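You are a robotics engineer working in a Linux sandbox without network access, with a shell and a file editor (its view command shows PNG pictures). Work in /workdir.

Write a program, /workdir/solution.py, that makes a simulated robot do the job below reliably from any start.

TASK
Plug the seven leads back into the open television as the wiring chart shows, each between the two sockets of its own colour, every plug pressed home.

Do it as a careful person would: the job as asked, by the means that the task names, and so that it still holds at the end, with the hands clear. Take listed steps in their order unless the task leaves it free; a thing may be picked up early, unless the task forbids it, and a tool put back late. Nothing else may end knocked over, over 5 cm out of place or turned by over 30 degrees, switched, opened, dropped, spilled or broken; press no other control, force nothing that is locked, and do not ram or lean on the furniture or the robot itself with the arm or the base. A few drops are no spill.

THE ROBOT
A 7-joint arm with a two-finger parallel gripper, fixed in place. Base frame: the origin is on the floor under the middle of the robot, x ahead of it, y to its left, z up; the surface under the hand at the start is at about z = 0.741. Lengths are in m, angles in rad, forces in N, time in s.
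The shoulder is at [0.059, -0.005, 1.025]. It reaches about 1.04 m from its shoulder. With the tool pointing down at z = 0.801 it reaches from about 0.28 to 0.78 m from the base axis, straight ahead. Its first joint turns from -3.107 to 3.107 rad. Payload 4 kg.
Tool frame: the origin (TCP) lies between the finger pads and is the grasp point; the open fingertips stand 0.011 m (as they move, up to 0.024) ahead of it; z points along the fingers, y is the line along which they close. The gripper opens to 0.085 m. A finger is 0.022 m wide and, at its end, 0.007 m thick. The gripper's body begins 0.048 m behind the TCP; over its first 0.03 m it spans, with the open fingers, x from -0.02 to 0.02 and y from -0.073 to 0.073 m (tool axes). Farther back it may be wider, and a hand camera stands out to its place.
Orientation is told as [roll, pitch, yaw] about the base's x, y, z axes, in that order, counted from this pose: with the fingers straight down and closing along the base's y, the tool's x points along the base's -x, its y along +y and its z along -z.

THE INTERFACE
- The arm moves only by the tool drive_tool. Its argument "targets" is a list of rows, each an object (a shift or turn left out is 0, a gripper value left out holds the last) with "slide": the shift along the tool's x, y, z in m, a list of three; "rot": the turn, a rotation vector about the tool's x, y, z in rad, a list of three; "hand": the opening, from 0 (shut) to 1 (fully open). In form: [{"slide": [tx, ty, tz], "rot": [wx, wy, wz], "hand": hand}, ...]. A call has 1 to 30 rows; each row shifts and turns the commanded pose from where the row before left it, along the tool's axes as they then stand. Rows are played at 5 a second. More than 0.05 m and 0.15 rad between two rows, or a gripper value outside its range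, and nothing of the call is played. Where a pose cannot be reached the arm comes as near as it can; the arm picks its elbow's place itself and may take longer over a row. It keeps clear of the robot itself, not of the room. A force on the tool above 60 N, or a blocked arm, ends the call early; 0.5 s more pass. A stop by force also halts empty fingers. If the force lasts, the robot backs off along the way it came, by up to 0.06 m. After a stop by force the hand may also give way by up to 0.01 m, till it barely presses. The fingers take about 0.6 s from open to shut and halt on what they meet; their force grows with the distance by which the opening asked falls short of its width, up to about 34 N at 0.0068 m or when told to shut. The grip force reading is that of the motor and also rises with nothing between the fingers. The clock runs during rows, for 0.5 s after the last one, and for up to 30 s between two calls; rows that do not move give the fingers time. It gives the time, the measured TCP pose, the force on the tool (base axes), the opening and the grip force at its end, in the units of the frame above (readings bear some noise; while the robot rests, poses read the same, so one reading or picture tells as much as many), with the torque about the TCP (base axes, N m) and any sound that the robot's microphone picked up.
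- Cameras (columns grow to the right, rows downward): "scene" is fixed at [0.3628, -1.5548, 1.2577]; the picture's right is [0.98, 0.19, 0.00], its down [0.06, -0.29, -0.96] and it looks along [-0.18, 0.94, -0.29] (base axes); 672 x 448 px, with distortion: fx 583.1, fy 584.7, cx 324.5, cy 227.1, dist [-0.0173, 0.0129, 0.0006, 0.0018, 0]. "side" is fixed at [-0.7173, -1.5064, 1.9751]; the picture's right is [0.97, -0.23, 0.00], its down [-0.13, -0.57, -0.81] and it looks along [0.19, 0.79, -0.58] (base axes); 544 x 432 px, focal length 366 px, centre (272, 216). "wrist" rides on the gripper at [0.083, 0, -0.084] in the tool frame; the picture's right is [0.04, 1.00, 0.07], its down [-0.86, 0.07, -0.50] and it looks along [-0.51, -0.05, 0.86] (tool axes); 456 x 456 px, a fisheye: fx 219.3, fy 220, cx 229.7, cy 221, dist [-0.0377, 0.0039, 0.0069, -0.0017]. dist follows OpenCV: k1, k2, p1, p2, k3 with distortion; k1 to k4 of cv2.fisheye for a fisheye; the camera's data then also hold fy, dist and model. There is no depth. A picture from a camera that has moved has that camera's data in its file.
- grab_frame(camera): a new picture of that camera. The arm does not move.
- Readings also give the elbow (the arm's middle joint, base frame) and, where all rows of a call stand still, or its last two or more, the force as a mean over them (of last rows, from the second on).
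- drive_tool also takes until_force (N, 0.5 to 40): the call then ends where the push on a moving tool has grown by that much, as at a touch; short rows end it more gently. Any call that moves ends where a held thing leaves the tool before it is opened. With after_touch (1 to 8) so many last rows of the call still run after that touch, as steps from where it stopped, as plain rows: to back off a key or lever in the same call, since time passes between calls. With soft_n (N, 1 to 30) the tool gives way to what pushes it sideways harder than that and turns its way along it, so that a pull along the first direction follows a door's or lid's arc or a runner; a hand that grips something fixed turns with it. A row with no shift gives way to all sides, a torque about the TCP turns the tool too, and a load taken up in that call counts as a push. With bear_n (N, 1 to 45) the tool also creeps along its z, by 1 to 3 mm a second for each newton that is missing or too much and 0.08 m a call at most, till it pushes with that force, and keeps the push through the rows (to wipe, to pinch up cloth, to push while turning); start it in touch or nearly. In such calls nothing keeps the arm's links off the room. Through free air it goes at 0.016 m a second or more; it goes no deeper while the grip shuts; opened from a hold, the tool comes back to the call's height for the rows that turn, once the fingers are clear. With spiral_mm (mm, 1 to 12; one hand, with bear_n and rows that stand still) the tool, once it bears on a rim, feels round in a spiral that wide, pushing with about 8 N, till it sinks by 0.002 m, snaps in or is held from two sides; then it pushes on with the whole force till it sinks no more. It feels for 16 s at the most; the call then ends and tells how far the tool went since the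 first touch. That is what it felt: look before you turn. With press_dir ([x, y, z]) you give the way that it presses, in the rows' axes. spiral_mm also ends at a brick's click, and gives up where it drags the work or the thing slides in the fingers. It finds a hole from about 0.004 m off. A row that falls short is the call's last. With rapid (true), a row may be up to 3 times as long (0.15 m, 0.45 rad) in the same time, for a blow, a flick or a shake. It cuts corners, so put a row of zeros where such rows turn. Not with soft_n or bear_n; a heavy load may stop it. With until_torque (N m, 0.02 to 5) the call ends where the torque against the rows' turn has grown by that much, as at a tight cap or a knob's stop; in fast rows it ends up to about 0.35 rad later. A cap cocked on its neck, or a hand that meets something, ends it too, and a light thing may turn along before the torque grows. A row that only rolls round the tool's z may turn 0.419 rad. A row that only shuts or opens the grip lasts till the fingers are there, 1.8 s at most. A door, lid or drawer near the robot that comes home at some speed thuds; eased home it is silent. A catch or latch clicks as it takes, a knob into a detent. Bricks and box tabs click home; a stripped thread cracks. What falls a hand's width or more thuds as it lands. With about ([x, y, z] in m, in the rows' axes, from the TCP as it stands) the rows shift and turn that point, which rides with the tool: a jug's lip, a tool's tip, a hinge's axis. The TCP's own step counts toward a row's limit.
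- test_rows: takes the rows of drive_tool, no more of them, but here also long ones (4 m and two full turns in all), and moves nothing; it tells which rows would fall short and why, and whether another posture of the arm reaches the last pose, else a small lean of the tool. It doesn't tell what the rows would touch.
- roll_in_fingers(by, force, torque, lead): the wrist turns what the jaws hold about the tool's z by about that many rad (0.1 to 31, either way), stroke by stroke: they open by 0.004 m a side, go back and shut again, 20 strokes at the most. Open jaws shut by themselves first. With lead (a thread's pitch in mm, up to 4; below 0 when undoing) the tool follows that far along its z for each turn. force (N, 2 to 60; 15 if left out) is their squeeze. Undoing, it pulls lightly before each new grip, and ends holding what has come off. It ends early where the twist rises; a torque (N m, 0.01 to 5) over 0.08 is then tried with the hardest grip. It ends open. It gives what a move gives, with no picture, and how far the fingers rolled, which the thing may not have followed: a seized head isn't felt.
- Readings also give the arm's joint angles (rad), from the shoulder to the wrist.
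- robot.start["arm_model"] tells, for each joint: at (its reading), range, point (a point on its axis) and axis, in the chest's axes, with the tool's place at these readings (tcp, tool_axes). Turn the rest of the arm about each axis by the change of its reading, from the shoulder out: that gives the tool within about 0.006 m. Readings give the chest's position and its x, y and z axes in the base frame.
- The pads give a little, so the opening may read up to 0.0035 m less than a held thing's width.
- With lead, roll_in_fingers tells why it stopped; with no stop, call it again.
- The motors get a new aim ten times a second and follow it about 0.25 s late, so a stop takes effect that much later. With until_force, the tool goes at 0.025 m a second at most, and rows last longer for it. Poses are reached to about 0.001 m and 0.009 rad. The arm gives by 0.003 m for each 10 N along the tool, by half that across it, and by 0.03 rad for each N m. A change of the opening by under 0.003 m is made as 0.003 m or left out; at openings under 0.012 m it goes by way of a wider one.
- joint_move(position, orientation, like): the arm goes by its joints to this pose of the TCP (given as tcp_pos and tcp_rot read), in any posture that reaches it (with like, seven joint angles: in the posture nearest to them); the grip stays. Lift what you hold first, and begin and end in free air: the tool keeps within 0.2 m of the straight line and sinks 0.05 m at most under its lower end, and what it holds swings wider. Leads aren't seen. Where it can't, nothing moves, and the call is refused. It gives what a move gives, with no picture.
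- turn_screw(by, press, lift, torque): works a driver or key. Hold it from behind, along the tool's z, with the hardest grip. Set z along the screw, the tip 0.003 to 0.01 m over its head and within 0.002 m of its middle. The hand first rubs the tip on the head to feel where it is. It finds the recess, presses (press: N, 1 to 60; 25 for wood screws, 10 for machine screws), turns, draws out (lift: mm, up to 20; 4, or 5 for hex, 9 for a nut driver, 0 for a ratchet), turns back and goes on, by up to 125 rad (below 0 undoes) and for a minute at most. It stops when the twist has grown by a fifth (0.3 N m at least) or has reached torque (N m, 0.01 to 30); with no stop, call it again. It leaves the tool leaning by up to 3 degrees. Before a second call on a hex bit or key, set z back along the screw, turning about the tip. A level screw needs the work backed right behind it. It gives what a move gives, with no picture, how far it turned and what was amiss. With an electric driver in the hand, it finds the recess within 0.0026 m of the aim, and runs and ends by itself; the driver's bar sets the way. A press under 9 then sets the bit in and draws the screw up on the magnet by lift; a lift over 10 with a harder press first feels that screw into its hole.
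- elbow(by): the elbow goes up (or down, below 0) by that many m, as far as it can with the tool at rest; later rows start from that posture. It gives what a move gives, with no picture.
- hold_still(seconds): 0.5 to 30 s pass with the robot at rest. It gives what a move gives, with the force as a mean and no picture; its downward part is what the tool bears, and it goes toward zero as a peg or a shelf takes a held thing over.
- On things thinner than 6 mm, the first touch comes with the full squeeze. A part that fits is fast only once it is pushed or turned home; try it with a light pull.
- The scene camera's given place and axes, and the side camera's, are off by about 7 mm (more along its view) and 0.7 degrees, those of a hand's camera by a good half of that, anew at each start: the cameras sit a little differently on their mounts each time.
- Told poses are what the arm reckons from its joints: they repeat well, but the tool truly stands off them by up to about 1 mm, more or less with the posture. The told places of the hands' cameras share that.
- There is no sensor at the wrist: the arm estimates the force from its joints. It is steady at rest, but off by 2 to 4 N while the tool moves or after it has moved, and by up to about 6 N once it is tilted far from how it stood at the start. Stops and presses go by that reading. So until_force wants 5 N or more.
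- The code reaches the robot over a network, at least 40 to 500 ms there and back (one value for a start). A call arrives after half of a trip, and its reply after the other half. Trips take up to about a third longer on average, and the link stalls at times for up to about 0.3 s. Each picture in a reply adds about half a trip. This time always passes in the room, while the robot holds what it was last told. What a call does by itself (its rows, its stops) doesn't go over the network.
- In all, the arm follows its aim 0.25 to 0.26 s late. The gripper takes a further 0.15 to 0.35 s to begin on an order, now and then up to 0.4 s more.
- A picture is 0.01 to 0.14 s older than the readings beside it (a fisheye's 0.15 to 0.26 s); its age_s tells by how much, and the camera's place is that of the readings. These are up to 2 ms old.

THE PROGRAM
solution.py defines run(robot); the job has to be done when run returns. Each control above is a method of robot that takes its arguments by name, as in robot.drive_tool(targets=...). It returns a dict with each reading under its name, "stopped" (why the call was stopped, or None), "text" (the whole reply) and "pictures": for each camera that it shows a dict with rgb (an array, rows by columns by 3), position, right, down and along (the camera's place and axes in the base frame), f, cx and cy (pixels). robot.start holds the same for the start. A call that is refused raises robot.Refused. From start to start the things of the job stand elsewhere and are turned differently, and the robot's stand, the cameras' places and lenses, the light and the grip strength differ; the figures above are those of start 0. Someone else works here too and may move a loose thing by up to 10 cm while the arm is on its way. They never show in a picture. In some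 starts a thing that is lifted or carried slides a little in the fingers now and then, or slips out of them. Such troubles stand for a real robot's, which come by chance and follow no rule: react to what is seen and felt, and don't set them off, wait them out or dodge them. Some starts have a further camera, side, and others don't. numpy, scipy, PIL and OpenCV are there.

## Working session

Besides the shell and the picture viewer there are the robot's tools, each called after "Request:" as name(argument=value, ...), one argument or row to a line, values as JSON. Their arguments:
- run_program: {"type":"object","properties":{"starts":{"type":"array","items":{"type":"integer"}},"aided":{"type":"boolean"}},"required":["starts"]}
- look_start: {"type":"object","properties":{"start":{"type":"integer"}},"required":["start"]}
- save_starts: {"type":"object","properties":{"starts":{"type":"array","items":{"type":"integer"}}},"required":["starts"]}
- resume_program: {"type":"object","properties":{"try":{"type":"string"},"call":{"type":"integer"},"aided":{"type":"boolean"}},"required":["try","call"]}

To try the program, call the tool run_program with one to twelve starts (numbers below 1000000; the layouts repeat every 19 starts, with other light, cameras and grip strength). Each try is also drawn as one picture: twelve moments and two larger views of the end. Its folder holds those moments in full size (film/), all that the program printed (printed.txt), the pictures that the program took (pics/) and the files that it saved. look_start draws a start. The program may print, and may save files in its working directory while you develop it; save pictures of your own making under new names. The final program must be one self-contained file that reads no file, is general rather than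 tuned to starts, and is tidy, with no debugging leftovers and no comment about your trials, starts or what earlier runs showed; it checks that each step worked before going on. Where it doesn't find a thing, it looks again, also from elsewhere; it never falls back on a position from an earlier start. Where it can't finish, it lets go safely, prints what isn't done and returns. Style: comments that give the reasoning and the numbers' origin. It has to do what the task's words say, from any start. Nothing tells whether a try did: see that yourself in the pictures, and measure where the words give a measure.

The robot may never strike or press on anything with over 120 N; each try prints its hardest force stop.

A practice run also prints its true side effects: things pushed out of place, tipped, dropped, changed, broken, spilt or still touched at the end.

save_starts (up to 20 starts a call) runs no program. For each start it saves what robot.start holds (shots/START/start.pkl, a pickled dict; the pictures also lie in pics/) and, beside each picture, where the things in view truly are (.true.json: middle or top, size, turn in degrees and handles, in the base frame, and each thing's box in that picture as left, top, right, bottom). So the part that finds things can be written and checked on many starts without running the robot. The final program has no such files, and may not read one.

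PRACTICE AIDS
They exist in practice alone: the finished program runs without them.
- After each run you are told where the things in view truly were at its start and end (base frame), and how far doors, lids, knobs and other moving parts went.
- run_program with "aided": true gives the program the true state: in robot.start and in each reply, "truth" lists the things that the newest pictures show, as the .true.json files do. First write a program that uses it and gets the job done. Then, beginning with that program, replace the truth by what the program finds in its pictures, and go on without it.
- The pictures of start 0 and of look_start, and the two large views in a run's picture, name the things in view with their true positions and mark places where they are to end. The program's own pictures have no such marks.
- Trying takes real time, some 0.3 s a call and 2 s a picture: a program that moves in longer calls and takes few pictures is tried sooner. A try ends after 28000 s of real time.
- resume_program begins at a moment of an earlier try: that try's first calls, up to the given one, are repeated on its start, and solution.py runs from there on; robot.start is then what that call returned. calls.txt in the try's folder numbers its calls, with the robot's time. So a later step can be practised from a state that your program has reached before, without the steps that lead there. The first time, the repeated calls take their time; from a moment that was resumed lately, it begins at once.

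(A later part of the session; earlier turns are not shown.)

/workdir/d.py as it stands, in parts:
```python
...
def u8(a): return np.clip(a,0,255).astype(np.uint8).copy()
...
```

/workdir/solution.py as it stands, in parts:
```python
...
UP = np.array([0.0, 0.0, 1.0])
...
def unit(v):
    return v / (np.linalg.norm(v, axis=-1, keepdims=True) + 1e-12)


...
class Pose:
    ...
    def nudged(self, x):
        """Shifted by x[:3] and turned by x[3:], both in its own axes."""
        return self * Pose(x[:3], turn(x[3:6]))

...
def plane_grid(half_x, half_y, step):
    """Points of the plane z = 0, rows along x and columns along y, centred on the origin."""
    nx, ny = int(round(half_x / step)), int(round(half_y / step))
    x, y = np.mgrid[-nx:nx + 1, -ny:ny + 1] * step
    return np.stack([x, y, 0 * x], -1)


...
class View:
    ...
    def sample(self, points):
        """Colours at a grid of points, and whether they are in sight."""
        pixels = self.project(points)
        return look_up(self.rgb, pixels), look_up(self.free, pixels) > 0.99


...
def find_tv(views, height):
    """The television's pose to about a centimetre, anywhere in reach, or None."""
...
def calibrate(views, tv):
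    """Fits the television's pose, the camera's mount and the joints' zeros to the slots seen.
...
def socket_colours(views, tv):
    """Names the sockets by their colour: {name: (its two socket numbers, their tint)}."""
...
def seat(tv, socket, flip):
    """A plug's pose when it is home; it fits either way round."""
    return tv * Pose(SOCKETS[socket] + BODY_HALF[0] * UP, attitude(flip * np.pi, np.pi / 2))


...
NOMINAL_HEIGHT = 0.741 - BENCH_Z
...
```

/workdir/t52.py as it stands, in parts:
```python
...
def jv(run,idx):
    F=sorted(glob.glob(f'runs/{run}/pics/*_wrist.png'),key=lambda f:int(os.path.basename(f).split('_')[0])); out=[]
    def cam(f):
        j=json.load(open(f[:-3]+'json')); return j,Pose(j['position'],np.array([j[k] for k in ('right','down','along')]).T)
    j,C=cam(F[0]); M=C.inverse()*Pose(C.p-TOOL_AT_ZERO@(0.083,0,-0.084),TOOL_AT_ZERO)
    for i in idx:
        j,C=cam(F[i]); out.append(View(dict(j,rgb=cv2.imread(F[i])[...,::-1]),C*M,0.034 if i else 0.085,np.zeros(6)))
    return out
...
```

View /workdir/v/n.png

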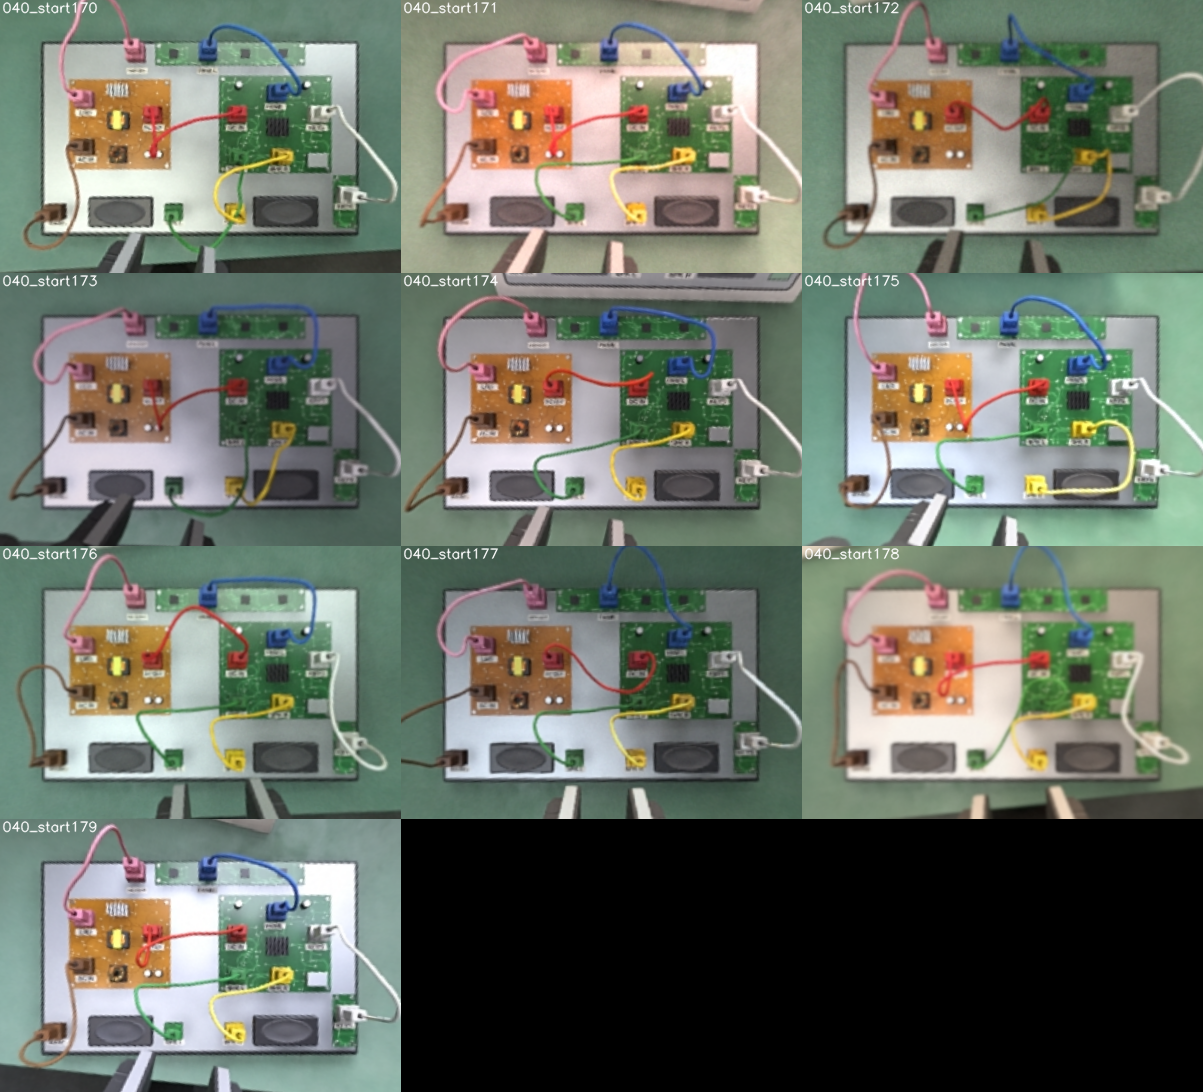

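View /workdir/v/m.png

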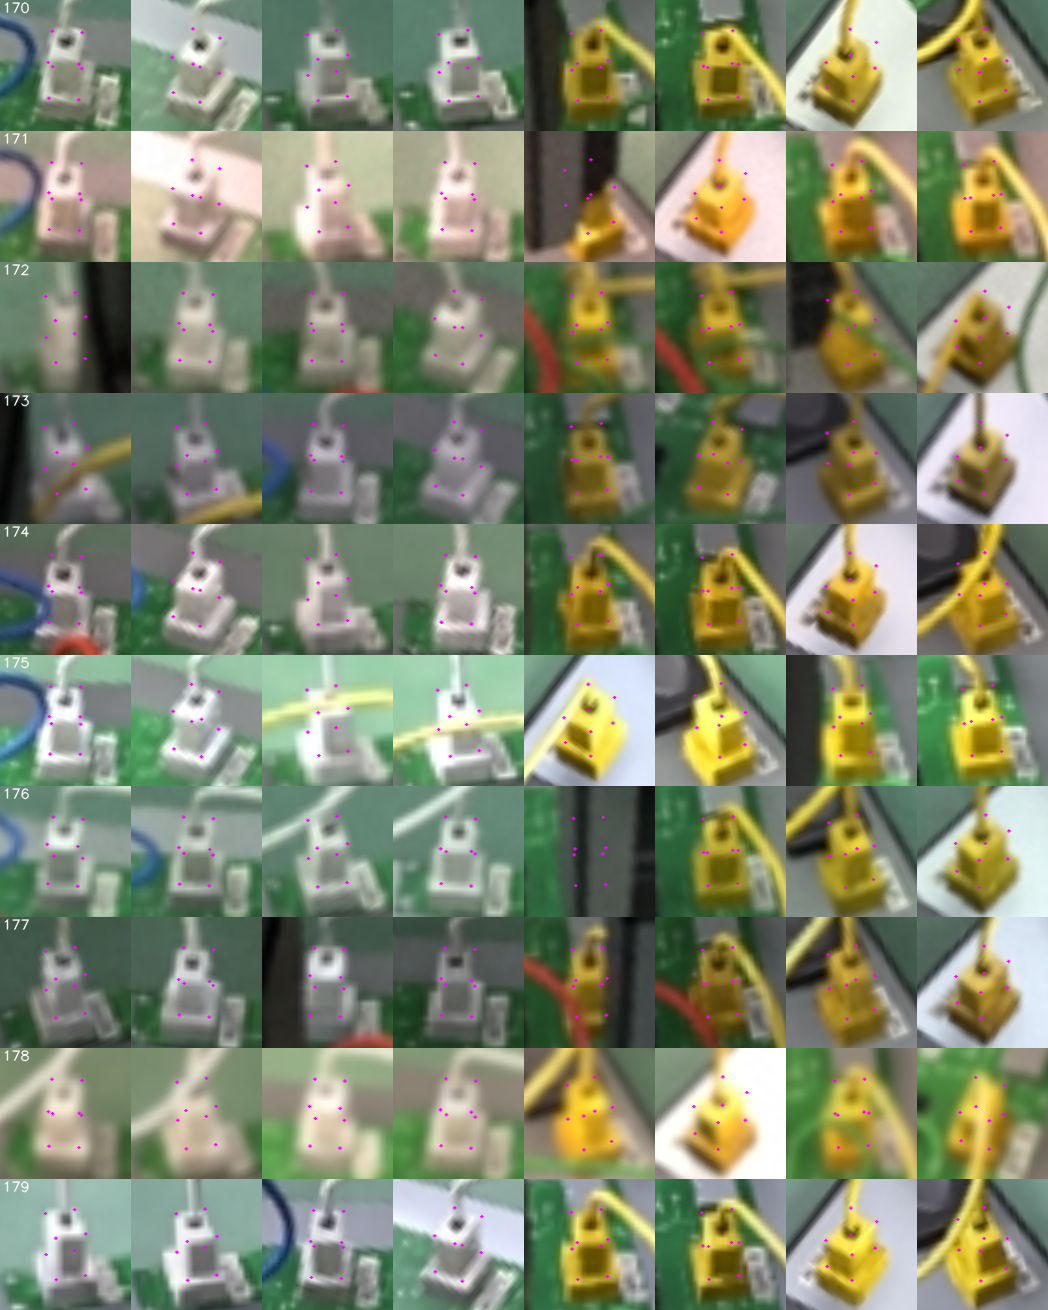

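```bash
cd /workdir && cmp solution.py v/solution_040.py && cmp solution.py runs/040_start170/solution.py && echo same
for s in 173 177; do echo == $s; head -3 runs/040_start$s/calls.txt | cut -c1-220; grep -n -i -E "60 N|force on the tool|blocked" runs/040_start$s/calls.txt | cut -c1-260 | head; done
echo; for s in 170 171 172 173 174 175 176 177 178 179; do echo -n "$s thud:"; grep -c -i thud runs/040_start$s/calls.txt; done
cat > t90.py <<'E'
from t52 import *
run='040_start178'
V=jv(run,range(8)); tv,m=calibrate(V[2:],find_tv(V[:2],NOMINAL_HEIGHT))[:2]; w=socket_colours(V[2:],tv)
print({n:w[n][0] for n in w})
E=jv(run,range(-7,0))
for v in E: v.camera=v.told.nudged(m)
P=seat(tv,8,0); print(P.p); row=[]
for v in E:
    z=unit(P.p-v.camera.p); x=unit(np.cross(z,UP)); y=np.cross(z,x)
    G=plane_grid(0.04,0.04,0.0004); row.append(u8(v.sample(P.p+G[...,:1]*y+G[...,1:2]*x)[0]))
cv2.imwrite('v/o.png',np.hstack(row)[...,::-1])
E
OMP_NUM_THREADS=1 OPENBLAS_NUM_THREADS=1 python3 t90.py
```

```text
same
== 173
1 1.4 s drive_tool
2 2.4 s drive_tool
3 9.5 s joint_move
== 177
1 1.4 s drive_tool
2 2.1 s drive_tool
3 10.0 s joint_move

170 thud:0
171 thud:0
172 thud:0
173 thud:0
174 thud:0
175 thud:0
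176 thud:0
177 thud:0
178 thud:0
179 thud:0
{'white': [np.int64(0), np.int64(1)], 'yellow': [np.int64(2), np.int64(3)], 'green': [np.int64(4), np.int64(5)], 'red': [np.int64(6), np.int64(7)], 'blue': [np.int64(8), np.int64(9)], 'pink': [np.int64(11), np.int64(10)], 'brown': [np.int64(13), np.int64(12)]}
[ 0.4768 -0.1125  0.7892]
```

View /workdir/runs/040_start173/film.png

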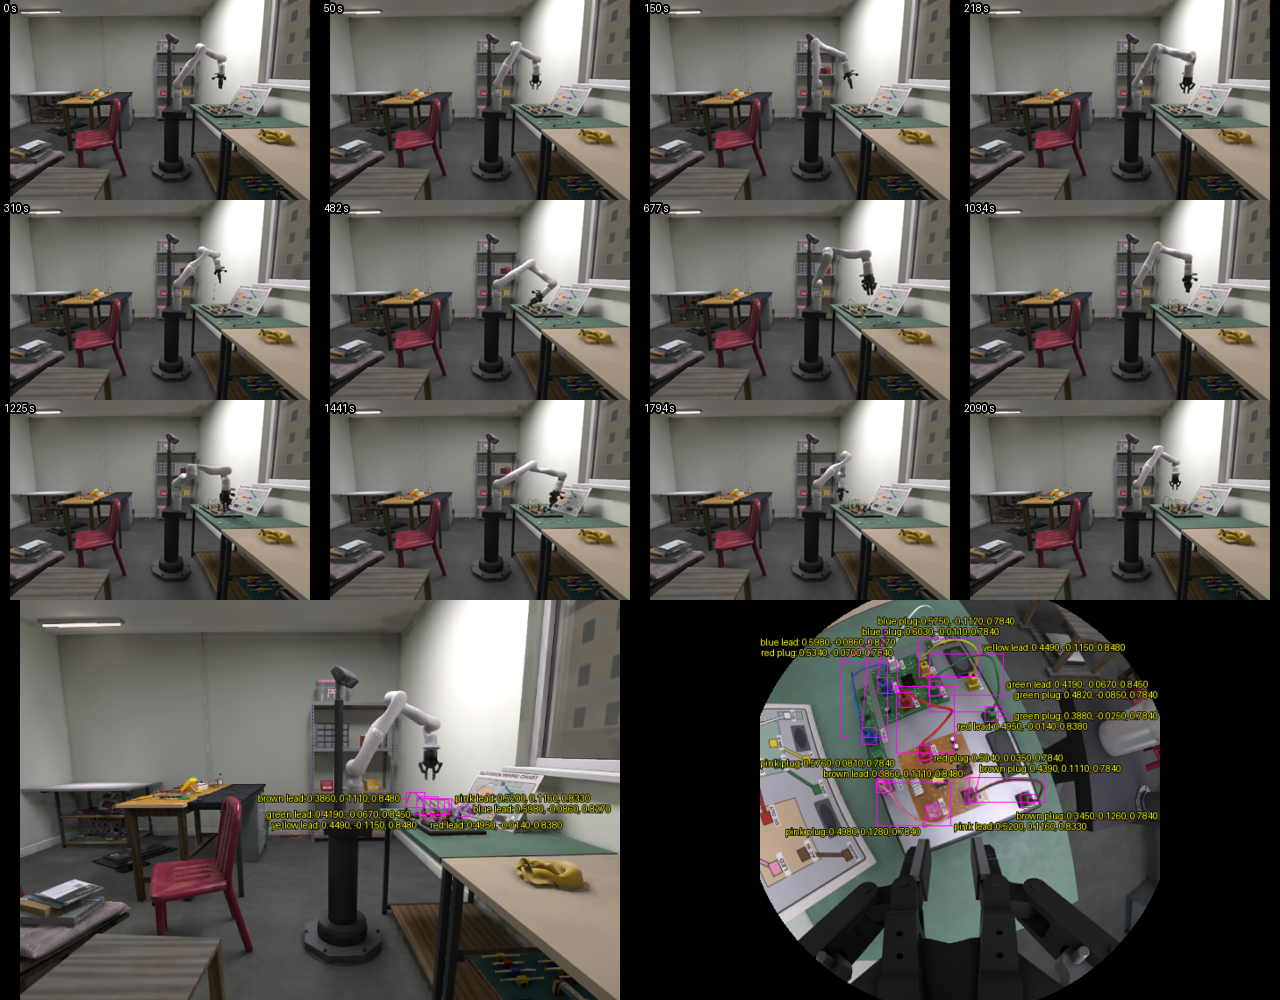

